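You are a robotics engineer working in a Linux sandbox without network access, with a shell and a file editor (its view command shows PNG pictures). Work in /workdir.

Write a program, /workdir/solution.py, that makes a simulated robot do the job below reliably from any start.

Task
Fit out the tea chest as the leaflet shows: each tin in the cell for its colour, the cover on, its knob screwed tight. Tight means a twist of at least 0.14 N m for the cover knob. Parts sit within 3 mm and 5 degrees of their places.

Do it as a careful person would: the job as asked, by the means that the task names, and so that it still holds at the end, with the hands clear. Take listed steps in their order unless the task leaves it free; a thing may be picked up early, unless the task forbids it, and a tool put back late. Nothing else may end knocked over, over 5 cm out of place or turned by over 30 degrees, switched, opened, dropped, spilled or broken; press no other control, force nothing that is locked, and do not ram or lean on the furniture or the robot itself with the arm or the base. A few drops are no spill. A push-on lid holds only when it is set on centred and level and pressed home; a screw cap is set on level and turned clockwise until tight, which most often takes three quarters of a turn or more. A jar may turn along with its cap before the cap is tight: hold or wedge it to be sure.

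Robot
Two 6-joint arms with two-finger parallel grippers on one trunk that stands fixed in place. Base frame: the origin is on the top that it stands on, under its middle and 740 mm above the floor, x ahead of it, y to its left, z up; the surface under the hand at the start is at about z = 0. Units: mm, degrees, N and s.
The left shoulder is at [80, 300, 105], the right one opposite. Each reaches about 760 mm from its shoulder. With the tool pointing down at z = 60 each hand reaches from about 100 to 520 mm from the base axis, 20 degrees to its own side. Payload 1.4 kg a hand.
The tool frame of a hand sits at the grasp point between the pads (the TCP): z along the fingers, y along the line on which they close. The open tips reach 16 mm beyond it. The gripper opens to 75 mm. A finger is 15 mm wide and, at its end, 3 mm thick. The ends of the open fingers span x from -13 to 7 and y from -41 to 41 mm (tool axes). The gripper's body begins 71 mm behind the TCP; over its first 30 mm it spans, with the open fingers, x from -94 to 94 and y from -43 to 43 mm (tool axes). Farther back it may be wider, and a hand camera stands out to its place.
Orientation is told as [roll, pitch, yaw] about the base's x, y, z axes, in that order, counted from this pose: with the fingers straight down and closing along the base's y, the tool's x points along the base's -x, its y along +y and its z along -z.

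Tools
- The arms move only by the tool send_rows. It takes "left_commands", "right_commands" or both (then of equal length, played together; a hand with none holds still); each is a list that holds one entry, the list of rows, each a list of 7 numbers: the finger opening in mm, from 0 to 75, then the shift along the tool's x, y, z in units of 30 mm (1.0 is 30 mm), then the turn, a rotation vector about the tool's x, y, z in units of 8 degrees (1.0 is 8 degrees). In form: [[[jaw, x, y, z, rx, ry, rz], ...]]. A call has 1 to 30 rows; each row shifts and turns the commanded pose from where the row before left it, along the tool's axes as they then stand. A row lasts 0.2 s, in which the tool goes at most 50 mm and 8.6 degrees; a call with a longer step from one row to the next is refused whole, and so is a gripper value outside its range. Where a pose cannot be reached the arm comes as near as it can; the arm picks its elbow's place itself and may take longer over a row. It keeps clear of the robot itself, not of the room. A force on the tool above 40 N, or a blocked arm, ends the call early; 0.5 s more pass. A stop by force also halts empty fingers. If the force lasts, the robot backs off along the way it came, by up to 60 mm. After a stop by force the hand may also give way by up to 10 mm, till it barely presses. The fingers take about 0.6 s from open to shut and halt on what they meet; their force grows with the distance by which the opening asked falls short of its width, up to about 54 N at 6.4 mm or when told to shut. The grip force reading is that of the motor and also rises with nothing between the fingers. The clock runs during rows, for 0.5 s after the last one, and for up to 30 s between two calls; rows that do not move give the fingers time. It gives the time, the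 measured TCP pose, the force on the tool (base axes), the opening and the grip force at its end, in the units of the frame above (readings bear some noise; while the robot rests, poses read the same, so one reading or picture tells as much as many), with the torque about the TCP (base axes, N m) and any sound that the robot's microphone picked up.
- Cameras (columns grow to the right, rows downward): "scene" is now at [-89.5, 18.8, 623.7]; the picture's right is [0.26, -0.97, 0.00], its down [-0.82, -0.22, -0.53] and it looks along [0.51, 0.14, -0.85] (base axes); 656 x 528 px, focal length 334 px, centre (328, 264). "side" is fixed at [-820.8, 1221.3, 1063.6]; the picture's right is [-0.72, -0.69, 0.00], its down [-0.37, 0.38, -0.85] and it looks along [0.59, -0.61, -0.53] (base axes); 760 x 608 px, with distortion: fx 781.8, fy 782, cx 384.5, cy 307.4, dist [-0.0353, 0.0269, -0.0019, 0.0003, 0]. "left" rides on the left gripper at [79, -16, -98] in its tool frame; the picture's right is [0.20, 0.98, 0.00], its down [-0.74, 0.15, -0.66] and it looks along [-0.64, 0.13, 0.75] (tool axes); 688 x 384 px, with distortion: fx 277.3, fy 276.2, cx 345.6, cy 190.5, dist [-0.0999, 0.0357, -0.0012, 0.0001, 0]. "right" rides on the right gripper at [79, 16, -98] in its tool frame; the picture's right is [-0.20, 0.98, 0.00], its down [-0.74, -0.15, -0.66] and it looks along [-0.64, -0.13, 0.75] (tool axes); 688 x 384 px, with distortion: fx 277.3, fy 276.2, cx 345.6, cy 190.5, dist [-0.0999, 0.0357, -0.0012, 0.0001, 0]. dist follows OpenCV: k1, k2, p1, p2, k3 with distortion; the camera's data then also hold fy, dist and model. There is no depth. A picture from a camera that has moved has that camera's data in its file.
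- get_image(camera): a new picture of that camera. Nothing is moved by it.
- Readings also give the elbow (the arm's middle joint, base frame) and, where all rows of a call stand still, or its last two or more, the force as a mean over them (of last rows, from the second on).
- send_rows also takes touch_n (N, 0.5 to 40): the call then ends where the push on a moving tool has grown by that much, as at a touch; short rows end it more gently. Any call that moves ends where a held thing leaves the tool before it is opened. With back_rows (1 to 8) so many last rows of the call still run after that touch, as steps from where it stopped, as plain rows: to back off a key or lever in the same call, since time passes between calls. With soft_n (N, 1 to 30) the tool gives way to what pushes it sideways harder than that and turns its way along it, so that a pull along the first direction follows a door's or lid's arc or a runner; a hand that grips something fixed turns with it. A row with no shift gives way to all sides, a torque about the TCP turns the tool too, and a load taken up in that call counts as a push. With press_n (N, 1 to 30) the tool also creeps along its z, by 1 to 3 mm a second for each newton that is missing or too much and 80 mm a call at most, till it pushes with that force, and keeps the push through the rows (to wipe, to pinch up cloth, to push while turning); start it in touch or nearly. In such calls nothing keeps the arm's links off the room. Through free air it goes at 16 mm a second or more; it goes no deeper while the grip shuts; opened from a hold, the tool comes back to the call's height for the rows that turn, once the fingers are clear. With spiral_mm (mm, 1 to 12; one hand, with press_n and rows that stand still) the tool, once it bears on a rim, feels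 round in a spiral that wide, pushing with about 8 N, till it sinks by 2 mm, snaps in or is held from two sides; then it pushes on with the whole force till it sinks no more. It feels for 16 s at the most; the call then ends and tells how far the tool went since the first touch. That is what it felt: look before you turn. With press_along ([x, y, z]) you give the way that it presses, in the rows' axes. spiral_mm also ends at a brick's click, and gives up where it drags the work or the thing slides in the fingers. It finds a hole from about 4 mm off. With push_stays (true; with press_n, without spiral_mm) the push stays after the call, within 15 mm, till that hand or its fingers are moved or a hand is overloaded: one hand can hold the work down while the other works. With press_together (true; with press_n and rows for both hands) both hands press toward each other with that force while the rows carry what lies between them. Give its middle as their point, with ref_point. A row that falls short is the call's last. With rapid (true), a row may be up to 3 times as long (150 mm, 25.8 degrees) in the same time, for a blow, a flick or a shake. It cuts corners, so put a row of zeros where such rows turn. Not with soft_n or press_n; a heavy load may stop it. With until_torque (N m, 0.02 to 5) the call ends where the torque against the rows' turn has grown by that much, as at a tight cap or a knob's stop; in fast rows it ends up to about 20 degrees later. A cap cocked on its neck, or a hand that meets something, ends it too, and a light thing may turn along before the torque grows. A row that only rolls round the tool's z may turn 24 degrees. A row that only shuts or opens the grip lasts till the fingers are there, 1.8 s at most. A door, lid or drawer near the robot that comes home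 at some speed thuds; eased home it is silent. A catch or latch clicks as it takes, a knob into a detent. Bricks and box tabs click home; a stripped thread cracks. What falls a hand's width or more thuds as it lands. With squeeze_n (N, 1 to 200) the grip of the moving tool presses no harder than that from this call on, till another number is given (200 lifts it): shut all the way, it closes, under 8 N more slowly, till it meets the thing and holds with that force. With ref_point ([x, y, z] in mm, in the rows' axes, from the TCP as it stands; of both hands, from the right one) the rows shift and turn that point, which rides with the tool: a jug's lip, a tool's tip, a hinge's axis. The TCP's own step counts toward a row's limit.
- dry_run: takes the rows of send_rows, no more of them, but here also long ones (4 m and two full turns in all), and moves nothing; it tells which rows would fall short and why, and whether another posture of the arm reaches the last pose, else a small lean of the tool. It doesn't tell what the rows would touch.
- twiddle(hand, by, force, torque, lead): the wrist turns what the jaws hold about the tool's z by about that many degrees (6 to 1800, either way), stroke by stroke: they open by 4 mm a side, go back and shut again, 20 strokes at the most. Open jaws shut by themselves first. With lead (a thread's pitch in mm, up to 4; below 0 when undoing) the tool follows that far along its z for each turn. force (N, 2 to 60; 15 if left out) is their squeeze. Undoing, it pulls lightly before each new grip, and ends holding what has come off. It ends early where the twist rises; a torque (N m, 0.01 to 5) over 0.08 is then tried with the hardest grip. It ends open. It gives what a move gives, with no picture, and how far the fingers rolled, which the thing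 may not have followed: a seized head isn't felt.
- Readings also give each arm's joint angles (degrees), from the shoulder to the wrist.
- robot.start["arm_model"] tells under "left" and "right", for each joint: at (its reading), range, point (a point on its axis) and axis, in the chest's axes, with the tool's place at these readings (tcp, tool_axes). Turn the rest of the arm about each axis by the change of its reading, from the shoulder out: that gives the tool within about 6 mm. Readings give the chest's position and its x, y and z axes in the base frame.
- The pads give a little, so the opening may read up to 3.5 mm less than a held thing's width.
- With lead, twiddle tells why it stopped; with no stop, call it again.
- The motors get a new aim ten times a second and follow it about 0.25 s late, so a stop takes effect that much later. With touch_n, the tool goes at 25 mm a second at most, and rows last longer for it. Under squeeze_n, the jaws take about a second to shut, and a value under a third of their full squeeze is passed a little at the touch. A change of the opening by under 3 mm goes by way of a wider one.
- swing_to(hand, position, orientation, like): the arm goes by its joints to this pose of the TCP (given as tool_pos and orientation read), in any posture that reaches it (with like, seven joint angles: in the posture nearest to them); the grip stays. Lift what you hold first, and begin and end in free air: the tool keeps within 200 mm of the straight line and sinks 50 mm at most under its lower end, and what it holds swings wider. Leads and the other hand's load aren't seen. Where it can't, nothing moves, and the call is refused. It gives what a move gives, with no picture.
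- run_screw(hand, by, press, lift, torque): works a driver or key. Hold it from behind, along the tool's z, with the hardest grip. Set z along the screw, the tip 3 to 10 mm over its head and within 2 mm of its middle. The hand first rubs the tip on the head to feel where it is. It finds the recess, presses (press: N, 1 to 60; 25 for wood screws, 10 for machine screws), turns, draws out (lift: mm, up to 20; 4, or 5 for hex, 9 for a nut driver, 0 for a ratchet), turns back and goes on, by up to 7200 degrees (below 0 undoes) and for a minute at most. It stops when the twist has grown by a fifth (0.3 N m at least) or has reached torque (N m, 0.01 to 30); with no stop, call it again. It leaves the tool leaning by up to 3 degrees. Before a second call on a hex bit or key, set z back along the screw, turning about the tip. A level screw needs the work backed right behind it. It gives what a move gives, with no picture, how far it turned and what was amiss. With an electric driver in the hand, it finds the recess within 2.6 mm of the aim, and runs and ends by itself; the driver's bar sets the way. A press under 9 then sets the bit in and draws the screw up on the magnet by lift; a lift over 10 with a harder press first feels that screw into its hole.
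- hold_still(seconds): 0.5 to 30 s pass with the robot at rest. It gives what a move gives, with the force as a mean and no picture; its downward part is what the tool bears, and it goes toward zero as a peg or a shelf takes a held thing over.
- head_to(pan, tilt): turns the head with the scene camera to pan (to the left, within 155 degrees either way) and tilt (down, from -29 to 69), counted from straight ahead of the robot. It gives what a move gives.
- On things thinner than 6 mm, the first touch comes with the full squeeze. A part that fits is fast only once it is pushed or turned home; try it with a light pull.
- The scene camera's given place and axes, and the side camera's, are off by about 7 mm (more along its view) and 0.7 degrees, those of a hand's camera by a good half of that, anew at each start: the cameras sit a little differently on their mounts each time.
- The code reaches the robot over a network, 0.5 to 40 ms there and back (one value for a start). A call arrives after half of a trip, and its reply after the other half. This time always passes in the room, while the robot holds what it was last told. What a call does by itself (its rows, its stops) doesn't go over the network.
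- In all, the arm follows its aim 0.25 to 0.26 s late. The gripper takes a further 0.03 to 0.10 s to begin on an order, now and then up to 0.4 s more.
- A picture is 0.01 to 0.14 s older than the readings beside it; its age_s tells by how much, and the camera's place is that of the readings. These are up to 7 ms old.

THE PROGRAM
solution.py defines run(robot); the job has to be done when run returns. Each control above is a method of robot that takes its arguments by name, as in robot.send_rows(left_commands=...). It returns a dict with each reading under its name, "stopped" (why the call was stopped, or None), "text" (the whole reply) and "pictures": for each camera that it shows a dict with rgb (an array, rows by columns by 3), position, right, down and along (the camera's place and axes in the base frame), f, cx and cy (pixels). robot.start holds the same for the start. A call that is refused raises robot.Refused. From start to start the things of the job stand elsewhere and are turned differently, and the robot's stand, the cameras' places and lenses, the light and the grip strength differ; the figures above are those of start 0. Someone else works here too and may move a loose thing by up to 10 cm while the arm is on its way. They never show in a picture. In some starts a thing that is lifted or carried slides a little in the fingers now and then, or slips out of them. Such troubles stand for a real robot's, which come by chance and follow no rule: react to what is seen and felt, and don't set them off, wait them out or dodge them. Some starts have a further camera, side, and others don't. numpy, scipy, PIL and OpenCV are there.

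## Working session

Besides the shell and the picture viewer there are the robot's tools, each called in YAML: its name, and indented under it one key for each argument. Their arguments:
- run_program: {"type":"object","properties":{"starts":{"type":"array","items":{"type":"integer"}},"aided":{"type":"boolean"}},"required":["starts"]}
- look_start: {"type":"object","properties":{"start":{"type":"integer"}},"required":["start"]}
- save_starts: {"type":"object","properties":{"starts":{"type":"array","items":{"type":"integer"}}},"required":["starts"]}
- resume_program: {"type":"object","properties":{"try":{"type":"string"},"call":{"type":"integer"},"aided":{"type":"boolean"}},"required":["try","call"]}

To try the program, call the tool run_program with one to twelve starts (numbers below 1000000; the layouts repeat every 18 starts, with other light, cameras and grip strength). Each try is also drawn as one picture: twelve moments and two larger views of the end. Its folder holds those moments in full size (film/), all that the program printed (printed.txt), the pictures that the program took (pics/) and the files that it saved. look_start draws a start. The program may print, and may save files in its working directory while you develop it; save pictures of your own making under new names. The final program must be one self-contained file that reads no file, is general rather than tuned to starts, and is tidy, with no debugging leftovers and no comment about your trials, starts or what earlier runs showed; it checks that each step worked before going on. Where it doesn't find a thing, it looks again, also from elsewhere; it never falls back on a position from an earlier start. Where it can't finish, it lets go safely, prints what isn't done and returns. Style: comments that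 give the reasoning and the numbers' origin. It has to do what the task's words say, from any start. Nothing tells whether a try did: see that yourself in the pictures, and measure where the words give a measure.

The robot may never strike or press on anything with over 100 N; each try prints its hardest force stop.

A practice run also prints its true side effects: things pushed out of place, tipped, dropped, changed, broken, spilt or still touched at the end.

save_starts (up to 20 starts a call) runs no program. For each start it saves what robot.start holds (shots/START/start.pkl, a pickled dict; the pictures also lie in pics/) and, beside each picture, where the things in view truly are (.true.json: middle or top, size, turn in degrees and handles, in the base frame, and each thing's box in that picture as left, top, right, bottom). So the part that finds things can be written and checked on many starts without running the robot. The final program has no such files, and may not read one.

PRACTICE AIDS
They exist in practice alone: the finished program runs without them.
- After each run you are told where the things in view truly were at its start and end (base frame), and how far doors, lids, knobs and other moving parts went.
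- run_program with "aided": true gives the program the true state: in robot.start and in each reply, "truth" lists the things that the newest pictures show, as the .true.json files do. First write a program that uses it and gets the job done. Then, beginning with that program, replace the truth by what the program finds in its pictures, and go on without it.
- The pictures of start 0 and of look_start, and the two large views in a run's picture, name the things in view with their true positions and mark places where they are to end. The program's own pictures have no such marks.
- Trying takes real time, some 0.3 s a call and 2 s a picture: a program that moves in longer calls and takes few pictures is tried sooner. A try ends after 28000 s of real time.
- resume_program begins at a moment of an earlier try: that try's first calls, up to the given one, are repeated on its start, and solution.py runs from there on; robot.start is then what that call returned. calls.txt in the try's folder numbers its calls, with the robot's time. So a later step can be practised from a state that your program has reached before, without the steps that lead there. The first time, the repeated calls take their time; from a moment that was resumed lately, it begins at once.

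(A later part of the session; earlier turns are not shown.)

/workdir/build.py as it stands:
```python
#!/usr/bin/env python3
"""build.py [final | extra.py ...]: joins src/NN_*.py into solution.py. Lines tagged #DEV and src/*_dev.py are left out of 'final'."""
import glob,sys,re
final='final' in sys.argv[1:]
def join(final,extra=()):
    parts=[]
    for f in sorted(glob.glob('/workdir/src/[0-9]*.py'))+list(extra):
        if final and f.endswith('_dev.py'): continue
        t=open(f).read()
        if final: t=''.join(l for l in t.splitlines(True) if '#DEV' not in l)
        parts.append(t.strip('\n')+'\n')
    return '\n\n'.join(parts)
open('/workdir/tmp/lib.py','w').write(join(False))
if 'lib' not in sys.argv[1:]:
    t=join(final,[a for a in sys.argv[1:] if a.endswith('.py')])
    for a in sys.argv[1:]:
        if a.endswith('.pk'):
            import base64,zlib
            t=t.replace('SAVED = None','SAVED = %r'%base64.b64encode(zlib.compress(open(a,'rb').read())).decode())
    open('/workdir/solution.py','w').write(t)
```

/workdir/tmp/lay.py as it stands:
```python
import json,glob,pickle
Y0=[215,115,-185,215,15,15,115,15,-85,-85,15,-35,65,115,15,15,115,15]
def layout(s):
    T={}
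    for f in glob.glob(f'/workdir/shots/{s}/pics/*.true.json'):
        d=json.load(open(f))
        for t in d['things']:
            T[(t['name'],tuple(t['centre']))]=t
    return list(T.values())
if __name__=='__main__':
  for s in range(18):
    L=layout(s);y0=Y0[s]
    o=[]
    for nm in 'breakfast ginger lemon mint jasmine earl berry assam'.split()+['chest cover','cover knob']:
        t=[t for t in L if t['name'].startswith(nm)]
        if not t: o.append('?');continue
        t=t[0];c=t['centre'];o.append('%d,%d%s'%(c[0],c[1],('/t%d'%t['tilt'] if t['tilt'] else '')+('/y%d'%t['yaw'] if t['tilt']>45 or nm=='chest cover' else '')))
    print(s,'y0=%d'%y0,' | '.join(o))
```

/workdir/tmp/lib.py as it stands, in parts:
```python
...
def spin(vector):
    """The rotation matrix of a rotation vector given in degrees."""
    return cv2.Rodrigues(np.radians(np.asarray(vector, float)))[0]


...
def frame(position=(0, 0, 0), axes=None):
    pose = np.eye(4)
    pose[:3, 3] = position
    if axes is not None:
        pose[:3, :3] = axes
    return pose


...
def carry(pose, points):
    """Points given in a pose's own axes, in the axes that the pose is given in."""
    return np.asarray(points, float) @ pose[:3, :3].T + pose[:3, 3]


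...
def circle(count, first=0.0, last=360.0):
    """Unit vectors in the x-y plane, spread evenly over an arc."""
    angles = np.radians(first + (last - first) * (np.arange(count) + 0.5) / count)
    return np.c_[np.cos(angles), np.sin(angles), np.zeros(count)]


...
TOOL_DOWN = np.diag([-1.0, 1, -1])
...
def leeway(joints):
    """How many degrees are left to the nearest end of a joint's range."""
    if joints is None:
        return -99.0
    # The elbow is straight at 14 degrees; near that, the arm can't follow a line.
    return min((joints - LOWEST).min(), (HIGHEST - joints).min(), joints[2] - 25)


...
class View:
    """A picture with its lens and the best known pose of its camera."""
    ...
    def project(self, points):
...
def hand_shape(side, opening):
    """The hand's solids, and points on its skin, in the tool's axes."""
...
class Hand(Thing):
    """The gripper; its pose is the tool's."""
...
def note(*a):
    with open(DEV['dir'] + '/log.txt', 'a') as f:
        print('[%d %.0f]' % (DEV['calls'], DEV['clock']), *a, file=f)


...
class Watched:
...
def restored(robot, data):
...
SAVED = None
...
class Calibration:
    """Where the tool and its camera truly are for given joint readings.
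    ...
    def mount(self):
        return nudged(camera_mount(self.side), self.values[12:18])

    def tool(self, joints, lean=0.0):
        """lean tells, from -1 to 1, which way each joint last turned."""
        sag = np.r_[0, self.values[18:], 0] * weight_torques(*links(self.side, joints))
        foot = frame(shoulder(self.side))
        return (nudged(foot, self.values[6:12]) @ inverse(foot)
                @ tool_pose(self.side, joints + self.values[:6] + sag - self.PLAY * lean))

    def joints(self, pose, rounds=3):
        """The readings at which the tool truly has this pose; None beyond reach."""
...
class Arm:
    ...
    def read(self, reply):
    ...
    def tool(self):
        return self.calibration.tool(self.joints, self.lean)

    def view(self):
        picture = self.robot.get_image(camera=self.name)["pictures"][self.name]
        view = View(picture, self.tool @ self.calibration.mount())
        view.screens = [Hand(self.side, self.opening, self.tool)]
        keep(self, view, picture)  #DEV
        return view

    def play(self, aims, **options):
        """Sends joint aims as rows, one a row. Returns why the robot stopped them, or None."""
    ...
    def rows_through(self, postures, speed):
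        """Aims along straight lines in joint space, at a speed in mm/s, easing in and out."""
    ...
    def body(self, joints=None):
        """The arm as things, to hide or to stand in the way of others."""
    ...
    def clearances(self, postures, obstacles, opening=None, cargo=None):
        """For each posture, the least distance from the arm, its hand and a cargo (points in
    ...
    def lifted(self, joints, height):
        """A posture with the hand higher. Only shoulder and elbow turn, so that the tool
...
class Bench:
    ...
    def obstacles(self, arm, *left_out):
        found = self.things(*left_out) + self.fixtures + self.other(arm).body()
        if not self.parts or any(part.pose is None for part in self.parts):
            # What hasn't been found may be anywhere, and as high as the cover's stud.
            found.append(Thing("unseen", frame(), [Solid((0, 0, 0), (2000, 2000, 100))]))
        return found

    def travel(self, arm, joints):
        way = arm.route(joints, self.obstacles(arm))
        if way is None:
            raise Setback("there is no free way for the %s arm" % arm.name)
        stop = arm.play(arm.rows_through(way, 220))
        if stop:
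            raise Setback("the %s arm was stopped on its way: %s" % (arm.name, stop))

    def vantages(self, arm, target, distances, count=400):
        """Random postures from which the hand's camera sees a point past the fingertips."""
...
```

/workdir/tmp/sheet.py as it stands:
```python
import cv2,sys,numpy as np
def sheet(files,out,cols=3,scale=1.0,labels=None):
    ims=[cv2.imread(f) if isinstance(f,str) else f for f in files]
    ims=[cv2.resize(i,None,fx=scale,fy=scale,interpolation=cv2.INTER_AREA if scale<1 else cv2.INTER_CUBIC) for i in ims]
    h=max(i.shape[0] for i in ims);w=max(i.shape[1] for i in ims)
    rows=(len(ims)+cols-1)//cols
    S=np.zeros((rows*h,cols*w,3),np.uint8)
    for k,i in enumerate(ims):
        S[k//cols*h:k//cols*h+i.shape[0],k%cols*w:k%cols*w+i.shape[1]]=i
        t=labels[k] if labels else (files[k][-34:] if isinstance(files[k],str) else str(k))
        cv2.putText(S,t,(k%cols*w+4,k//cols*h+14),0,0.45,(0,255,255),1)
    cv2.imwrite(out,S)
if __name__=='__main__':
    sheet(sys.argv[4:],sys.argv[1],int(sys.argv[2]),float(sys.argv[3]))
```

resume_program:
  try: "006_start4"
  call: 70
  aided: true

```text
start 4: the program ran to its end; ended at 185 s after 100 calls; force stops 0; side effects: none; picture: runs/007_start4/film.png
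truly, at the start (base frame, mm): long divider middle [478.0, 15.0, 27.0], turned -90.0 degrees; short divider middle [248.0, 315.0, 27.0], turned -90.0 degrees; short divider middle [293.0, 315.0, 27.0], turned -90.0 degrees; short divider middle [338.0, 315.0, 27.0], turned -90.0 degrees; breakfast tea tin middle [252.0, -454.0, 35.0], turned 116.0 degrees; ginger tea tin middle [248.0, -205.0, 43.0], turned -147.0 degrees; lemon tea tin middle [262.0, -359.0, 43.0], turned -37.0 degrees; mint tea tin middle [73.0, -116.0, 35.0], turned -175.0 degrees; jasmine tea tin middle [174.0, -160.0, 35.0], turned -28.0 degrees; earl grey tea tin middle [491.0, -151.0, 43.0], turned 75.0 degrees; berry tea tin middle [466.0, -349.0, 43.0], turned 16.0 degrees; assam tea tin middle [353.0, -267.0, 43.0], turned -106.0 degrees; chest cover middle [443.0, 307.0, 56.0], turned -90.0 degrees; cover knob middle [159.0, -116.0, 16.0], turned 15.0 degrees; prep board middle [363.0, 15.0, 11.0], turned -90.0 degrees; tea chest middle [338.0, 15.0, 33.0], turned -90.0 degrees
truly, at the end (base frame, mm): long divider middle [478.0, 15.0, 27.0], turned -90.0 degrees; short divider middle [248.0, 315.0, 27.0], turned -90.0 degrees; short divider middle [293.0, 315.0, 27.0], turned -90.0 degrees; short divider middle [338.0, 315.0, 27.0], turned -90.0 degrees; breakfast tea tin middle [252.0, -454.0, 35.0], turned 116.0 degrees; ginger tea tin middle [248.0, -205.0, 43.0], turned -147.0 degrees; lemon tea tin middle [262.0, -359.0, 43.0], turned -37.0 degrees; mint tea tin middle [73.0, -116.0, 35.0], turned -175.0 degrees; jasmine tea tin middle [174.0, -160.0, 35.0], turned -28.0 degrees; earl grey tea tin middle [491.0, -151.0, 43.0], turned 75.0 degrees; berry tea tin middle [466.0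, -349.0, 43.0], turned 16.0 degrees; assam tea tin middle [353.0, -267.0, 43.0], turned -106.0 degrees; chest cover middle [443.0, 307.0, 56.0], turned -90.0 degrees; cover knob middle [159.0, -116.0, 16.0], turned 15.0 degrees; tea chest middle [338.0, 15.0, 33.0], turned -90.0 degrees; prep board middle [363.0, 15.0, 11.0], turned -90.0 degrees
```

```bash
cd /workdir; ls runs; python3 -c "
import pickle,numpy as np,glob
np.set_printoptions(precision=2,suppress=True,linewidth=170)
L=pickle.load(open(glob.glob('runs/007*/L.pkl')[0],'rb'))
for l in L: print(l[0],'%.2f'%l[1],l[3],l[4].round(1))"
```

```text
002_start4
003_start4
003_start7
004_start4
005_start4
006_start0
006_start4
007_start4
wrist 0.12 [-0.12 -1.03  0.31 -0.4   0.64  0.49] [340.9  17.1  96.2]
wrist 0.24 [-0.08 -1.06  0.38 -0.42  0.62  0.49] [340.5  17.   96.1]
wrist 0.36 [ 0.11 -0.84  0.39 -0.13  0.73  0.49] [339.   17.2  94.7]
wrist 0.48 [ 0.2  -0.83  0.39 -0.13  0.73  0.49] [338.6  16.7  94.6]
wrist 0.60 [ 0.29 -0.74  0.39  0.18  0.73  0.59] [337.2  17.2  94.2]
wrist 0.72 [ 0.32 -0.72  0.4   0.28  0.72  0.59] [336.7  17.4  94. ]
wrist 0.84 [ 0.62 -0.46  0.4   0.71  0.82  0.69] [334.2  17.5  92.6]
wrist 0.96 [ 0.66 -0.47  0.41  0.62  0.81  0.8 ] [334.1  17.1  92.6]
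wrist 1.08 [ 0.8  -0.48  0.39  0.81  0.83  0.89] [332.9  16.9  92.8]
wrist 1.20 [ 0.81 -0.47  0.38  0.79  0.83  0.89] [332.9  16.7  92.8]
wrist 1.08 [ 0.81 -0.47  0.38  0.79  0.83  0.89] [332.9  16.7  92.8]
wrist 0.96 [ 0.81 -0.47  0.37  0.77  0.83  0.89] [333.   16.7  92.8]
wrist 0.84 [ 0.82 -0.43  0.31  0.8   0.82  0.89] [333.   16.5  92.8]
wrist 0.72 [ 0.69 -0.42  0.34  0.72  0.73  0.79] [333.   16.2  92.5]
wrist 0.60 [ 0.68 -0.42  0.34  0.72  0.74  0.79] [333.1  16.3  92.5]
wrist 0.48 [ 0.6  -0.36  0.28  0.78  0.73  0.79] [333.4  16.7  92.4]
wrist 0.36 [ 0.52 -0.41  0.32  0.39  0.72  0.79] [334.5  16.3  92.4]
wrist 0.24 [ 0.51 -0.41  0.32  0.4   0.72  0.79] [334.5  16.3  92.4]
wrist 0.12 [ 0.5  -0.35  0.26  0.46  0.73  0.79] [334.6  16.4  92.3]
wrist 0.00 [ 0.24 -0.25  0.02  0.52  0.31  0.6 ] [334.7  15.6  92.3]
wrist -0.12 [ 0.21 -0.33  0.1   0.28  0.43  0.59] [335.3  15.2  92.4]
wrist -0.24 [ 0.12 -0.25  0.01  0.31  0.42  0.49] [335.9  15.5  92.3]
wrist -0.36 [ 0.04 -0.24  0.02  0.32  0.41  0.4 ] [336.3  15.9  92.1]
wrist -0.48 [-0.37 -0.29  0.04 -0.3  -0.19 -0.31] [339.6  15.2  91.8]
wrist -0.60 [-0.39 -0.23 -0.   -0.22 -0.28 -0.31] [339.4  15.3  91.6]
wrist -0.72 [-0.52 -0.21 -0.06 -0.18 -0.26 -0.41] [340.1  15.9  91.8]
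wrist -0.84 [-0.59 -0.22  0.02 -0.51 -0.28 -0.41] [341.1  15.5  91.3]
wrist -0.96 [-0.69 -0.19 -0.07 -0.42 -0.58 -0.51] [341.1  15.4  91.4]
wrist -1.08 [-0.76 -0.2  -0.09 -0.63 -0.59 -0.51] [342.1  15.1  91.4]
wrist -1.20 [-0.9  -0.2  -0.07 -0.81 -0.58 -0.61] [343.3  15.3  91.3]
wrist -1.08 [-0.88 -0.25  0.01 -0.89 -0.58 -0.61] [343.2  15.2  91.2]
wrist -0.96 [-0.81 -0.24  0.02 -0.89 -0.57 -0.61] [342.9  14.9  91.1]
wrist -0.84 [-0.81 -0.24  0.02 -0.89 -0.57 -0.61] [342.9  14.9  91.1]
wrist -0.72 [-0.81 -0.23  0.   -0.82 -0.57 -0.61] [342.7  15.   91.2]
wrist -0.60 [-0.67 -0.23  0.03 -0.68 -0.49 -0.6 ] [342.7  15.4  91.2]
wrist -0.48 [-0.65 -0.27  0.08 -0.71 -0.49 -0.61] [342.6  15.3  91.2]
wrist -0.36 [-0.65 -0.26  0.09 -0.71 -0.49 -0.61] [342.6  15.4  91.1]
wrist -0.24 [-0.39 -0.27  0.11 -0.58 -0.17 -0.41] [342.   15.6  91.3]
wrist -0.12 [-0.39 -0.27  0.1  -0.39 -0.18 -0.41] [341.4  16.2  91.4]
wrist 0.00 [-0.32 -0.31  0.12 -0.41 -0.17 -0.31] [341.   15.8  91.5]
wrist 0.12 [-0.2  -0.24  0.1   0.09 -0.17 -0.21] [339.   16.7  91.4]
wrist 0.24 [-0.14 -0.29  0.12  0.07 -0.2  -0.21] [338.7  16.4  91.6]
wrist 0.36 [ 0.09 -0.25  0.12  0.32  0.13 -0.01] [337.4  16.6  91.6]
wrist 0.48 [ 0.16 -0.34  0.17  0.26  0.11  0.09] [337.   16.2  92. ]
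wrist 0.60 [ 0.23 -0.3   0.12  0.48  0.11  0.19] [336.   16.3  92. ]
big 0.20 [-0.01 -0.21  0.03  0.41  0.03  0.09] [336.4  15.7  91.7]
big 0.40 [ 0.02 -0.05 -0.3   0.4   0.02  0.09] [337.1  14.6  91.9]
big 0.60 [ 0.02 -0.04 -0.31  0.38  0.02  0.09] [337.1  14.5  91.8]
big 0.80 [ 0.03  0.07 -0.38  0.41  0.01  0.09] [337.1  14.4  91.3]
big 1.00 [ 0.04  0.58 -0.86  0.41  0.01  0.1 ] [338.3  13.1  89.7]
big 1.20 [ 0.02  0.65 -0.87  0.43  0.02  0.1 ] [338.4  13.2  89.3]
big 1.40 [ 0.02  0.65 -0.88  0.42  0.02  0.1 ] [338.3  13.2  89.3]
big 1.60 [ 0.02  0.86 -0.91  0.38  0.02  0.09] [338.5  13.1  88. ]
big 1.80 [ 0.01  1.17 -1.2   0.39  0.02  0.09] [339.3  12.4  87. ]
big 2.00 [ 0.05  1.38 -1.47  0.42  0.01  0.1 ] [339.6  11.5  86.6]
big 1.80 [ 0.06  1.37 -1.47  0.42  0.    0.1 ] [339.5  11.4  86.7]
big 1.60 [ 0.03  1.35 -1.42  0.38  0.02  0.09] [339.7  11.6  86.6]
big 1.40 [ 0.05  1.34 -1.41  0.39  0.01  0.09] [339.5  11.5  86.7]
big 1.20 [ 0.21  1.28 -1.4   0.37  0.02  0.09] [339.6  11.5  87. ]
big 1.00 [ 0.02  1.34 -1.41  0.39  0.02  0.09] [339.5  11.6  86.7]
big 0.80 [-0.    1.28 -1.36  0.32  0.03  0.09] [339.8  11.6  86.9]
big 0.60 [ 0.04  1.28 -1.3   0.38  0.01  0.09] [339.2  11.7  86.6]
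big 0.40 [ 0.04  1.28 -1.3   0.38  0.01  0.09] [339.2  11.7  86.6]
big 0.20 [ 0.01  1.25 -1.02  0.38  0.03  0.09] [338.8  12.6  86. ]
big 0.00 [-0.02  0.96 -0.5   0.29  0.04  0.09] [337.9  13.9  85.3]
big -0.20 [ 0.04  0.66 -0.09  0.2   0.01  0.09] [336.8  14.4  85.7]
big -0.40 [ 0.1   0.56 -0.02  0.27  0.03  0.09] [336.2  14.5  86.2]
big -0.60 [0.03 0.24 0.21 0.22 0.02 0.1 ] [336.1  15.2  87.4]
big -0.80 [0.04 0.09 0.42 0.2  0.01 0.09] [335.6  15.7  87.6]
big -1.00 [0.   0.1  0.42 0.28 0.03 0.09] [335.6  16.2  87.6]
big -1.20 [ 0.03 -0.14  0.54  0.24  0.01  0.1 ] [335.3  16.1  88.8]
big -1.40 [ 0.03 -0.34  0.69  0.28  0.02  0.09] [334.8  16.7  89.5]
big -1.60 [-0.   -0.63  1.11  0.19  0.03  0.09] [334.2  17.7  89.8]
big -1.80 [ 0.   -0.75  1.32  0.22  0.03  0.09] [333.6  18.4  89.9]
big -2.00 [ 0.03 -0.94  1.41  0.2   0.02  0.09] [333.3  18.4  90.8]
big -1.80 [ 0.02 -0.94  1.41  0.21  0.02  0.09] [333.3  18.5  90.8]
big -1.60 [ 0.03 -0.93  1.41  0.2   0.02  0.09] [333.3  18.4  90.7]
big -1.40 [-0.05 -0.93  1.41  0.2   0.01  0.1 ] [333.6  18.8  90.7]
big -1.20 [ 0.   -0.93  1.41  0.2   0.03  0.09] [333.4  18.5  90.7]
big -1.00 [-0.06 -0.89  1.32  0.28  0.01  0.09] [333.7  18.8  90.8]
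big -0.80 [-0.   -0.86  1.31  0.22  0.03  0.09] [333.7  18.3  90.7]
big -0.60 [-0.   -0.86  1.31  0.22  0.03  0.09] [333.7  18.3  90.7]
big -0.40 [-0.   -0.84  0.97  0.26  0.03  0.09] [334.2  17.6  91.6]
big -0.20 [ 0.11 -0.73  0.63  0.31  0.02  0.09] [334.4  16.3  92.2]
big 0.00 [-0.   -0.62  0.6   0.28  0.03  0.09] [335.1  16.6  92.2]
big 0.20 [-0.04 -0.4   0.21  0.28  0.    0.09] [336.2  15.7  92.2]
big 0.40 [ 0.01 -0.28  0.18  0.3   0.03  0.09] [336.   15.5  91.5]
big 0.60 [-0.05 -0.05 -0.01  0.29  0.01  0.09] [336.7  15.2  90.7]
big 0.80 [-0.05 -0.05 -0.01  0.29  0.01  0.09] [336.7  15.2  90.7]
big 1.00 [ 0.01  0.33 -0.51  0.3   0.03  0.09] [337.7  13.7  90. ]
app 2.00 [ 0.31 -1.01 -0.48  0.48  0.62  0.69] [337.9  15.   98.7]
app 2.00 [ 0.36 -0.49 -1.3   0.92  0.51  0.7 ] [338.5  13.9  99.3]
app 2.00 [ 0.31 -0.65 -0.22  0.18  0.53  0.29] [338.2  15.1  95.4]
app 5.00 [ 0.18 -1.15  0.41 -0.2   0.54  0.49] [337.7  15.7  96.2]
app 5.00 [ 0.29 -0.51 -0.07  0.21  0.33  0.49] [336.9  14.7  94.2]
app 5.00 [ 0.27 -0.95  0.19 -0.01  0.34  0.59] [336.8  14.9  95.7]
app 10.00 [ 0.39 -0.74 -0.21  0.19  0.73  0.79] [337.8  14.7  96.4]
app 10.00 [ 0.33 -0.82 -0.01  0.26  0.72  0.49] [337.6  15.6  96.5]
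app 10.00 [ 0.33 -0.83 -0.37  0.52  0.41  0.3 ] [337.4  15.2  97.7]
```

```bash
cd /workdir && cat > tmp/e2.py <<'E'
def run(robot):
    robot = Watched(robot)
    job = restored(robot, SAVED)
    arm = job.arms[0]; arm.jaw = 0.
    J = lambda p: arm.calibration.joints(frame(p, spin(-20 * Z) @ TOOL_DOWN))
    P = np.array([290, 205, 24.])
    q0 = J(P + 8 * Z)
    arm.play(arm.rows_through([arm.lifted(q0, 80), q0], 220))
    for z in (4, 0, -3, -6, -9, -12, -15):
        arm.play([J(P + z * Z)] * 3)
    for d in (3, 6, 9, 12, 0):
        arm.play([J(P - 15 * Z + d * X)] * 3)
    for d in (3, 6, 9, 12, 0):
        arm.play([J(P - 15 * Z + d * Y)] * 3)
    for kw in (dict(touch_n=3), dict(touch_n=6)):
        arm.play(arm.rows_through([J(P + 30 * Z)], 100))
        arm.play([J(P + z * Z) for z in range(27, -20, -3)], **kw); note(arm.reply['text'][-300:])
        arm.play([arm.aim] * 3)
    arm.play(arm.rows_through([J(P + 6 * Z)], 100))
    for n in (2, 5):
        arm.play([arm.aim] * 10, press_n=n)
        arm.play([arm.aim] * 3)
    arm.play([J(P + 6 * Z + d * Y) for d in range(20)], press_n=2)
    arm.play([arm.aim] * 3)
    arm.play([arm.aim] * 3, press_n=8, spiral_mm=5)
    arm.play([arm.aim] * 3)
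E
./build.py tmp/e2.py runs/006_start4/ck_70_cal.pk
```

```text
(no output)
```

resume_program:
  try: "006_start4"
  call: 70

```text
start 4: the program ran to its end; ended at 143 s after 33 calls; force stops 0; side effects: chest board is still touched; picture: runs/008_start4/film.png
truly, at the start (base frame, mm): long divider middle [478.0, 15.0, 27.0], turned -90.0 degrees; short divider middle [248.0, 315.0, 27.0], turned -90.0 degrees; short divider middle [293.0, 315.0, 27.0], turned -90.0 degrees; short divider middle [338.0, 315.0, 27.0], turned -90.0 degrees; breakfast tea tin middle [252.0, -454.0, 35.0], turned 116.0 degrees; ginger tea tin middle [248.0, -205.0, 43.0], turned -147.0 degrees; lemon tea tin middle [262.0, -359.0, 43.0], turned -37.0 degrees; mint tea tin middle [73.0, -116.0, 35.0], turned -175.0 degrees; jasmine tea tin middle [174.0, -160.0, 35.0], turned -28.0 degrees; earl grey tea tin middle [491.0, -151.0, 43.0], turned 75.0 degrees; berry tea tin middle [466.0, -349.0, 43.0], turned 16.0 degrees; assam tea tin middle [353.0, -267.0, 43.0], turned -106.0 degrees; chest cover middle [443.0, 307.0, 56.0], turned -90.0 degrees; cover knob middle [159.0, -116.0, 16.0], turned 15.0 degrees; prep board middle [363.0, 15.0, 11.0], turned -90.0 degrees; tea chest middle [338.0, 15.0, 33.0], turned -90.0 degrees
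truly, at the end (base frame, mm): long divider middle [478.0, 15.0, 27.0], turned -90.0 degrees; short divider middle [248.0, 315.0, 27.0], turned -90.0 degrees; short divider middle [293.0, 315.0, 27.0], turned -90.0 degrees; short divider middle [338.0, 315.0, 27.0], turned -90.0 degrees; breakfast tea tin middle [252.0, -454.0, 35.0], turned 116.0 degrees; ginger tea tin middle [248.0, -205.0, 43.0], turned -148.0 degrees; lemon tea tin middle [262.0, -359.0, 43.0], turned -37.0 degrees; mint tea tin middle [73.0, -116.0, 35.0], turned -175.0 degrees; jasmine tea tin middle [174.0, -160.0, 35.0], turned -28.0 degrees; earl grey tea tin middle [491.0, -151.0, 43.0], turned 75.0 degrees; berry tea tin middle [466.0, -349.0, 43.0], turned 16.0 degrees; assam tea tin middle [353.0, -267.0, 43.0], turned -106.0 degrees; chest cover middle [444.0, 307.0, 56.0], turned -90.0 degrees; cover knob middle [159.0, -116.0, 16.0], turned 15.0 degrees; tea chest middle [338.0, 15.0, 33.0], turned -90.0 degrees; prep board middle [363.0, 15.0, 11.0], turned -90.0 degrees
```

```bash
cd /workdir; cat runs/008*/moves.txt | sed 's/ q \[[^]]*\]//'; grep REPLY runs/008*/log.txt; tail -14 runs/008*/calls.txt | tr '\n' ';'
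```

```text
71 l at [286.9 209.8  38. ] lag [ 0.23  1.42 -0.33 -1.07 -0.61 -0.15] F [-2.3  1.3  5. ] M [-0.19 -0.77  0.1 ] w 0.0
72 l at [286.9 209.4  37.8] lag [ 0.15  1.76  0.2  -1.9  -0.62 -0.14] F [-2.4  1.8  4.9] M [-0.15 -0.5   0.1 ] w 0.0
73 l at [287.  209.4  37.8] lag [ 0.12  2.1   0.76 -2.8  -0.69 -0.14] F [-2.7  1.9  7.6] M [-0.15 -0.78  0.11] w 0.0
74 l at [287.1 209.6  37.5] lag [ 0.15  2.29  1.19 -3.48 -0.71 -0.13] F [-3.7  1.1 10.6] M [-0.16 -1.12  0.07] w 0.0
75 l at [287.  209.6  37.3] lag [ 0.15  2.6   1.51 -4.08 -0.71 -0.12] F [-4.   0.6 12.7] M [-0.21 -1.4   0.08] w 0.0
76 l at [287.1 209.5  36.6] lag [ 0.16  3.06  1.68 -4.45 -0.7  -0.12] F [-4.5  1.  14.5] M [-0.2  -1.62  0.06] w 0.0
77 l at [287.3 209.4  36.1] lag [ 0.06  3.37  1.98 -4.94 -1.   -0.31] F [-5.7  1.7 17. ] M [-0.28 -1.83  0.05] w 0.0
78 l at [287.5 209.1  35.5] lag [-0.03  3.9   1.99 -5.11 -1.11 -0.4 ] F [-6.8  1.8 18.4] M [-0.29 -2.01  0.07] w 0.0
79 l at [288.1 209.4  35.6] lag [-0.12  4.42  1.36 -4.95 -1.11 -0.6 ] F [-7.9  1.9 16.8] M [-0.26 -1.91  0.1 ] w 0.0
80 l at [287.8 209.6  36.6] lag [-0.18  4.48  1.32 -5.72 -1.12 -0.79] F [-11.4   2.5  18.5] M [-0.3  -2.38  0.06] w 0.0
81 l at [287.4 209.9  37.6] lag [-0.32  4.54  1.29 -6.47 -1.09 -0.99] F [-11.4   1.6  18.5] M [-0.27 -2.29  0.05] w 0.0
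82 l at [287.1 210.1  38.7] lag [-0.49  4.58  1.3  -7.25 -1.09 -1.17] F [-12.4   0.7  18.7] M [-0.19 -2.36  0.03] w 0.0
83 l at [287.8 209.4  35.5] lag [ 0.18  3.67  2.24 -5.34 -1.11 -0.4 ] F [-6.8  1.5 18.4] M [-0.34 -2.07  0.08] w 0.0
84 l at [288.4 209.6  35. ] lag [-0.27  3.68  2.19 -4.92 -1.09 -0.83] F [-6.9  0.2 18. ] M [-0.22 -2.05  0.02] w 0.0
85 l at [288.8 209.9  35. ] lag [-0.71  3.65  2.28 -4.71 -1.07 -1.07] F [-7.4 -0.9 18. ] M [-0.18 -2.12 -0.01] w 0.0
86 l at [288.9 210.   34.8] lag [-0.95  3.68  2.27 -4.45 -0.56 -0.9 ] F [-7.2 -1.4 17.8] M [-0.13 -2.05 -0.05] w 0.0
87 l at [289.2 210.8  34.6] lag [-1.07  3.59  2.38 -4.33  0.04 -0.64] F [-7.5 -2.  17.6] M [-0.07 -2.1  -0.13] w 0.0
88 l at [288.9 209.1  34.3] lag [ 0.27  4.28  1.4  -4.09 -0.6   0.3 ] F [-8.8  2.6 17.2] M [-0.24 -1.95 -0.04] w 0.0
89 l at [289.2 209.   52. ] lag [ 0.27 -0.09 -0.49  0.11 -0.5   0.3 ] F [-1.6  0.5 -0.8] M [ 0.01 -0.02 -0.01] w 0.0
90 l at [292.1 208.2  38.8] lag [ 0.4   3.18  4.24 -7.   -0.52  0.31] F [-1.8  1.1  0. ] M [-0.03 -0.11  0.02] w 0.0
91 l at [291.8 207.8  38.7] lag [-0.09  0.03 -0.05  0.02 -0.   -0.1 ] F [-0.1  0.3 -0.1] M [ 0.03 -0.03 -0.01] w 0.0
92 l at [286.5 206.9  47.6] lag [-0.11 -0.72 -0.83  0.3  -0.01  0.01] F [ 0.3 -0.3 -2.4] M [-0.01 -0.06  0.  ] w 0.0
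93 l at [290.2 205.2  38.7] lag [-0.12  2.96  4.43 -7.37 -0.1  -0.1 ] F [-1.2 -0.8 -0.9] M [-0.02  0.   -0.04] w 0.0
94 l at [289.8 204.4  38.9] lag [ 0.    0.03 -0.01 -0.03  0.3   0.  ] F [-0.1  0.1  0. ] M [-0.02 -0.01 -0.06] w 0.0
95 l at [290.7 204.2  38.7] lag [-0.15  0.69  1.25 -1.72  0.18 -0.14] F [-2.3  1.5  6.6] M [-0.07 -0.68  0.03] w 0.0
96 l at [290.7 204.3  38.8] lag [-0.14  0.71  1.25 -1.74  0.17 -0.14] F [-1.1  0.6  4.3] M [-0.08 -0.35  0.05] w 0.0
97 l at [290.7 204.3  38.8] lag [-0.14  0.71  1.25 -1.74  0.17 -0.14] F [-0.8  0.4  3.9] M [-0.06 -0.36  0.02] w 0.0
98 l at [290.9 204.6  38.7] lag [-0.06  0.68  1.25 -1.72  0.18 -0.14] F [-1.1  0.1  5.7] M [-0.08 -0.65  0.01] w 0.0
99 l at [290.9 204.6  38.7] lag [-0.06  0.68  1.25 -1.72  0.18 -0.14] F [-1.3  0.2  6.3] M [-0.09 -0.61  0.06] w 0.0
100 l at [292.  212.4  39.3] lag [-0.97 -0.13  2.51 -2.19  1.95  0.15] F [ 0.5 -3.2  2.9] M [ 0.09 -0.32 -0.2 ] w 0.0
101 l at [292.  212.4  39.3] lag [-0.96 -0.13  2.51 -2.19  1.95  0.15] F [-0.2 -3.2  3.7] M [ 0.06 -0.36 -0.18] w 0.0
102 l at [298.3 215.2  26.7] lag [-1.98  6.07 -6.73 10.08 -0.64  1.05] F [ 0.9 -1.9  6.4] M [-0.05 -0.02 -0.05] w 0.0
103 l at [298.3 215.3  26.7] lag [-0.02  0.   -0.   -0.   -0.09 -0.  ] F [-0.1  0.1  1.4] M [-0.02  0.    0.  ] w 0.0
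[90 118] REPLY send_rows stopped in row 9 (left hand): the force on the tool changed by as much as was asked; the commanded pose now lies on the row's line, as far along as the tool got {'stopped in row 9 (left hand)': "the force on the tool changed by as much as was asked; the commanded pose now lies on the row's line, as far along as the tool got"}
[93 123] REPLY send_rows stopped in row 9 (left hand): the force on the tool changed by as much as was asked; the commanded pose now lies on the row's line, as far along as the tool got {'stopped in row 9 (left hand)': "the force on the tool changed by as much as was asked; the commanded pose now lies on the row's line, as far along as the tool got"}
[102 142] REPLY send_rows stopped in row 3 (left hand): it sank and bears again, or is held from two sides; the commanded pose is now the measured one {'the left tool went since the first touch': [6.7, 3.4, -12.9], 'stopped in row 3 (left hand)': 'it sank and bears again, or is held from two sides; the commanded pose is now the measured one'}
90 118.4 s send_rows;91 119.5 s send_rows;92 120.5 s send_rows;93 122.8 s send_rows;94 124.0 s send_rows;95 124.7 s send_rows;96 127.3 s send_rows;97 128.4 s send_rows;98 131.0 s send_rows;99 132.1 s send_rows;100 136.7 s send_rows;101 137.8 s send_rows;102 142.1 s send_rows;103 143.3 s send_rows;
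```

```bash
cd /workdir
cat > tmp/e2.py <<'E'
def run(robot):
    robot = Watched(robot)
    job = restored(robot, SAVED)
    L, R = job.arms
    J = lambda a, p, yaw, t=0: a.calibration.joints(frame(p, spin(yaw * Z) @ spin(-t * Y) @ TOOL_DOWN))
    def go(a, q):
        note(q, leeway(q))
        if leeway(q) > 1:
            a.play(a.rows_through([q], 220) + [q])
    go(R, J(R, [300, -90, 140], 90, 58))
    for yaw, jaw in ((0, 75), (-90, 75), (-45, 75), (-150, 75), (60, 75), (0, 4), (-90, 4)):
        L.jaw = jaw
        go(L, J(L, [270, 100, 120], yaw)); R.view()
    L.jaw = 75
    go(L, job.REST); go(R, job.REST)
    for a, target, n, d in ((R, [159, -116, 16.], 6, (190, 260)), (L, [443, 307, 60.], 6, (190, 300)), (R, [270, -380, 40.], 3, (190, 260)), (L, [290, 315, 30.], 3, (190, 260))):
        P = np.array(job.vantages(a, np.array(target), d, 900))
        P = P[a.clearances(P, job.obstacles(a)) > 14]
        P = P[np.argsort(P[:, 5])]
        for q in P[np.linspace(0, len(P) - 1, n).astype(int)]:
            try:
                job.travel(a, q); a.view()
            except Setback as e:
                note(e)
E
./build.py tmp/e2.py runs/006_start4/ck_70_cal.pk
```

```text
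(no output)
```

resume_program:
  try: "006_start4"
  call: 70

```text
start 4: the program ran to its end; ended at 191 s after 53 calls; force stops 0; side effects: none; picture: runs/009_start4/film.png
truly, at the start (base frame, mm): long divider middle [478.0, 15.0, 27.0], turned -90.0 degrees; short divider middle [248.0, 315.0, 27.0], turned -90.0 degrees; short divider middle [293.0, 315.0, 27.0], turned -90.0 degrees; short divider middle [338.0, 315.0, 27.0], turned -90.0 degrees; breakfast tea tin middle [252.0, -454.0, 35.0], turned 116.0 degrees; ginger tea tin middle [248.0, -205.0, 43.0], turned -147.0 degrees; lemon tea tin middle [262.0, -359.0, 43.0], turned -37.0 degrees; mint tea tin middle [73.0, -116.0, 35.0], turned -175.0 degrees; jasmine tea tin middle [174.0, -160.0, 35.0], turned -28.0 degrees; earl grey tea tin middle [491.0, -151.0, 43.0], turned 75.0 degrees; berry tea tin middle [466.0, -349.0, 43.0], turned 16.0 degrees; assam tea tin middle [353.0, -267.0, 43.0], turned -106.0 degrees; chest cover middle [443.0, 307.0, 56.0], turned -90.0 degrees; cover knob middle [159.0, -116.0, 16.0], turned 15.0 degrees; prep board middle [363.0, 15.0, 11.0], turned -90.0 degrees; tea chest middle [338.0, 15.0, 33.0], turned -90.0 degrees
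truly, at the end (base frame, mm): long divider middle [478.0, 15.0, 27.0], turned -90.0 degrees; short divider middle [248.0, 315.0, 27.0], turned -90.0 degrees; short divider middle [293.0, 315.0, 27.0], turned -90.0 degrees; short divider middle [338.0, 315.0, 27.0], turned -90.0 degrees; breakfast tea tin middle [252.0, -454.0, 35.0], turned 116.0 degrees; ginger tea tin middle [248.0, -205.0, 43.0], turned -147.0 degrees; lemon tea tin middle [262.0, -359.0, 43.0], turned -37.0 degrees; mint tea tin middle [73.0, -116.0, 35.0], turned -175.0 degrees; jasmine tea tin middle [174.0, -160.0, 35.0], turned -28.0 degrees; earl grey tea tin middle [491.0, -151.0, 43.0], turned 75.0 degrees; berry tea tin middle [466.0, -349.0, 43.0], turned 16.0 degrees; assam tea tin middle [353.0, -267.0, 43.0], turned -106.0 degrees; chest cover middle [443.0, 307.0, 56.0], turned -90.0 degrees; cover knob middle [159.0, -116.0, 16.0], turned 15.0 degrees; tea chest middle [338.0, 15.0, 33.0], turned -90.0 degrees; prep board middle [363.0, 15.0, 11.0], turned -90.0 degrees
```

```bash
cd /workdir/tmp && cat ../runs/009*/log.txt | cut -c1-150; cat > off.py <<'E'
from lib import *
import glob
from sheet import sheet
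from lay import layout
class A(Arm):
    def __init__(s,side,joints,opening,values):
        s.side,s.joints,s.opening,s.lean=side,joints,opening,np.zeros(6);s.calibration=Calibration(side);s.calibration.values=values
def load(run,n,values=None):
    run=glob.glob('/workdir/runs/%s*'%run)[0]
    d=pickle.load(open('%s/v%03d.pkl'%(run,n),'rb'));f=glob.glob('%s/pics/%03d_*.png'%(run,n))[0]
    d['picture']['rgb']=cv2.imread(f)[...,::-1].copy()
    arms=[A(*a) for a in d['arms']]
    if values and 'side' in d:
        c=Calibration(d['side']);c.values=values[d['side']];d['tool']=c.tool(d['joints'],d['lean']);d['pose']=d['tool']@c.mount()
    v=View(d['picture'],d['pose']);v.d=d;v.arms=arms;v.n=n
    v.screens=[Hand(d['side'],d['opening'],d['tool'])]+arms[d['side']>0].body() if 'side' in d else arms[0].body()+arms[1].body()
    return v
def numbers(run): return sorted(int(f.split('/v')[-1][:-4]) for f in glob.glob('/workdir/runs/%s*/v*.pkl'%run))
def img(v,s=2,g=.6): return cv2.resize((np.clip(v.rgb[...,::-1]*1.2,0,1)**g*255).astype(np.uint8),None,fx=s,fy=s,interpolation=cv2.INTER_CUBIC)
def dots(im,v,P,s=2,c=(0,255,0),r=1):
    for p in v.project(P): cv2.circle(im,tuple(int(x) for x in np.clip(((p+.5)*s-.5)*16,-1e6,1e6)),int(16*r),c,-1,cv2.LINE_AA,4)
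E
python3 -c "
from off import *
N=numbers('009');print(N);ims=[]
for n in N[:7]:
    v=load('009',n);im=img(v,2,.45);a=v.arms[0];dots(im,v,carry(a.tool,hand_shape(1,round(a.opening))[1]));ims.append(im[::-1,::-1][100:,250:1100].copy())
sheet([ims[k] for k in (0,1,3,4)],'a.png',2,1)
"
```

```text
[70 0] [ 20.97 -12.06 123.01  37.46  37.11 -49.9 ] 35.10538950780558
[71 97] [36.   13.32 91.16 78.55 87.91 35.23] 9.450833623545137
[73 99] [ 46.72  12.44  92.02  78.4   87.89 -44.06] 9.603735229923274
[75 103] [41.46 15.4  88.4  79.12 87.9  -4.31] 8.876857223291438
[77 105] [  49.25    3.37  102.4    77.07   87.89 -101.52] 10.927768307801145
[79 109] [ 32.55   4.72 101.27  77.13  87.92  91.78] 10.868627875319746
[81 115] [36.   13.32 91.16 78.55 87.91 35.23] 9.450833623545137
[83 118] [ 46.72  12.44  92.02  78.4   87.89 -44.06] 9.603735229923274
[85 121] [  0. -40. 105.  75.  90.   0.] 13.0
[86 125] [  0. -40. 105.  75.  90.   0.] 13.0
[73, 75, 77, 79, 81, 83, 85, 89, 91, 93, 95, 97, 99, 101, 103, 105, 107, 109, 111, 113, 115, 117, 119, 121, 123]Traceback (most recent call last):
  File "<string>", line 5, in <module>
    v=load('009',n);im=img(v,2,.45);a=v.arms[0];dots(im,v,carry(a.tool,hand_shape(1,round(a.opening))[1]));ims.append(im[::-1,::-1][100:,250:1100].copy())
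  File "/workdir/tmp/off.py", line 10, in load
    d=pickle.load(open('%s/v%03d.pkl'%(run,n),'rb'));f=glob.glob('%s/pics/%03d_*.png'%(run,n))[0]
                                                       ~~~~~~~~~~~~~~~~~~~~~~~~~~~~~~~~~~~~~~~^^^
IndexError: list index out of range
```

View /workdir/tmp/a.png

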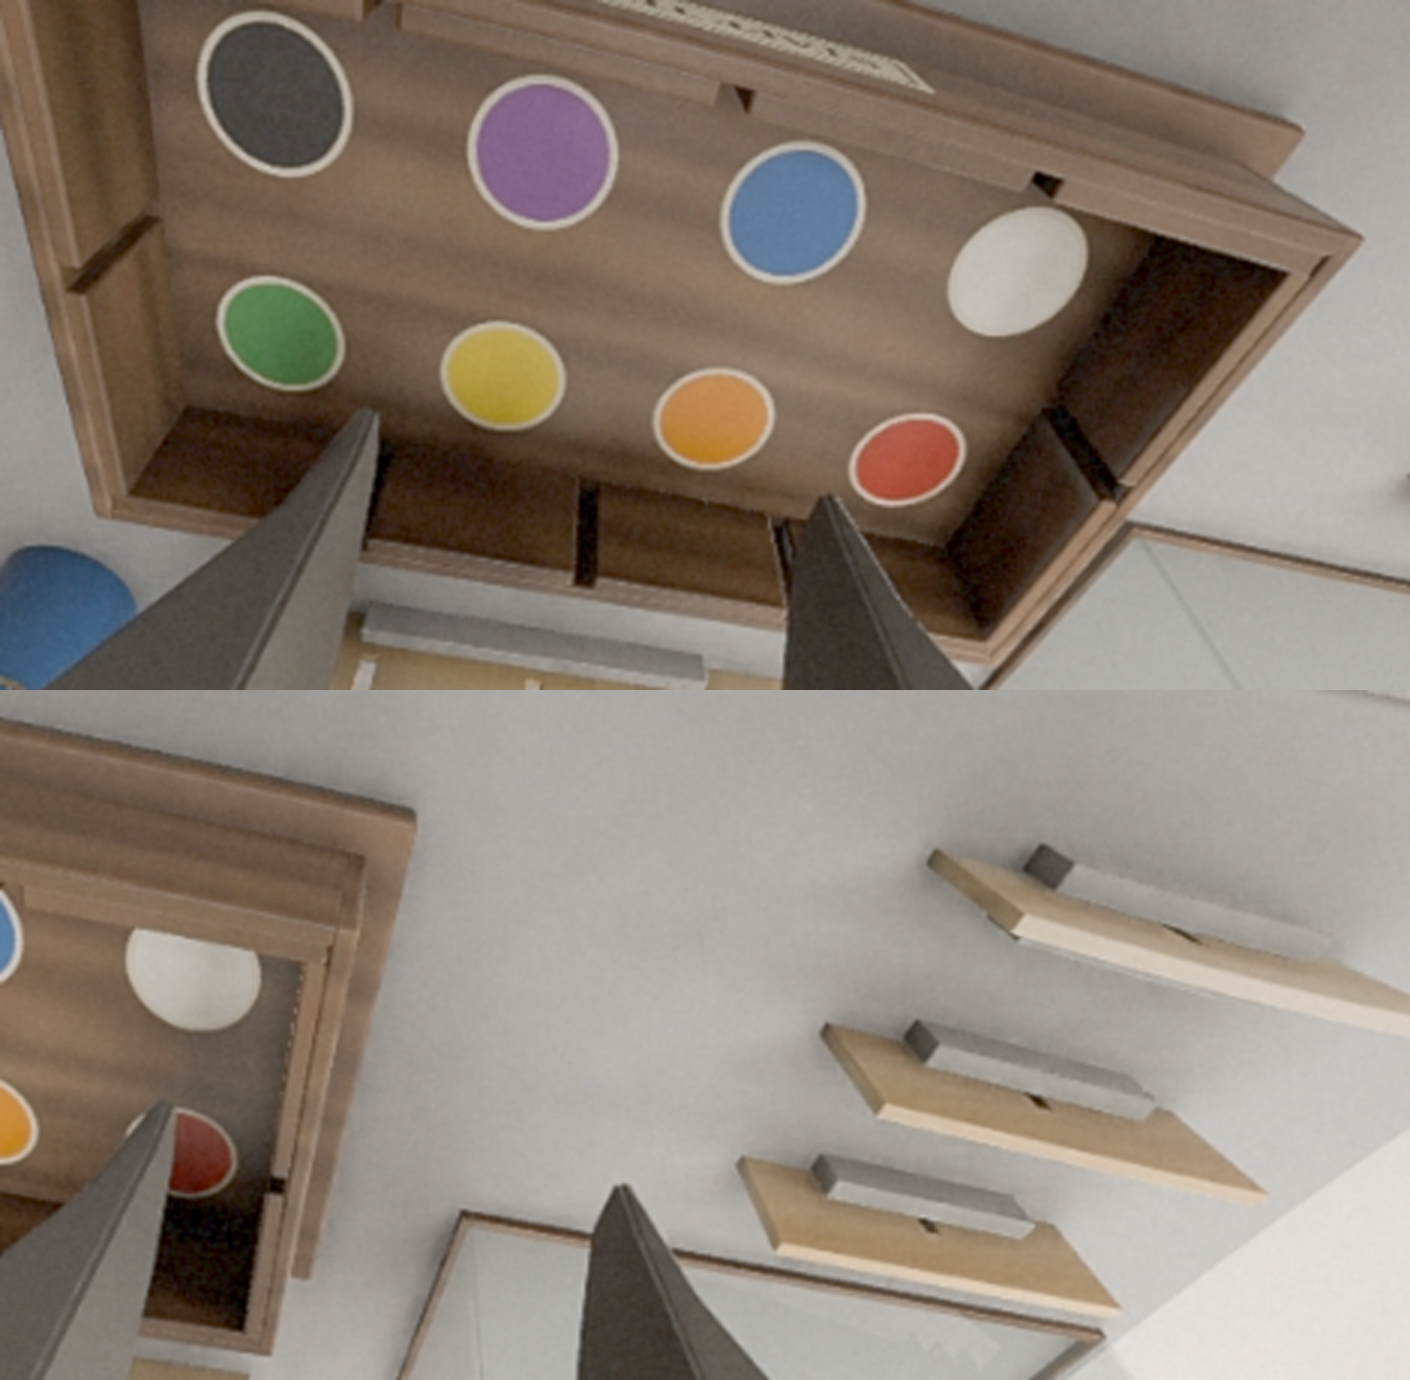

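```bash
cd /workdir/tmp && ls ../runs/009*/pics | grep png | head -8 | tr '\n' ' '; ls ../runs/006_start4/pics | grep png | head -9| tr '\n' ' '; python3 - <<'E'
t=open('off.py').read()
t=t.replace("f=glob.glob('%s/pics/%03d_*.png'%(run,n))[0]","N=sorted(int(f.split('/v')[-1][:-4]) for f in glob.glob(run+'/v*.pkl'));f=sorted(glob.glob(run+'/pics/*.png'),key=lambda f:int(f.split('/')[-1].split('_')[0]))[N.index(n)-len(N)]")
open('off.py','w').write(t)
E
cat > h1.py <<'E'
from off import *
N=numbers('009');ims=[]
for n in N[:7]:
    v=load('009',n);im=img(v,2,.45);a=v.arms[0];dots(im,v,carry(a.tool,hand_shape(1,round(a.opening))[1]));ims.append(im[::-1,::-1][100:,250:1100].copy())
sheet([ims[k] for k in (0,1,3,4)],'a.png',2,1)
E
python3 h1.py
```

```text
088_right.png 091_right.png 093_right.png 096_right.png 099_right.png 101_right.png 103_right.png 109_right.png 000_left.png 000_right.png 000_scene.png 000_side.png 005_scene.png 007_scene.png 009_scene.png 012_right.png 016_right.png 
```

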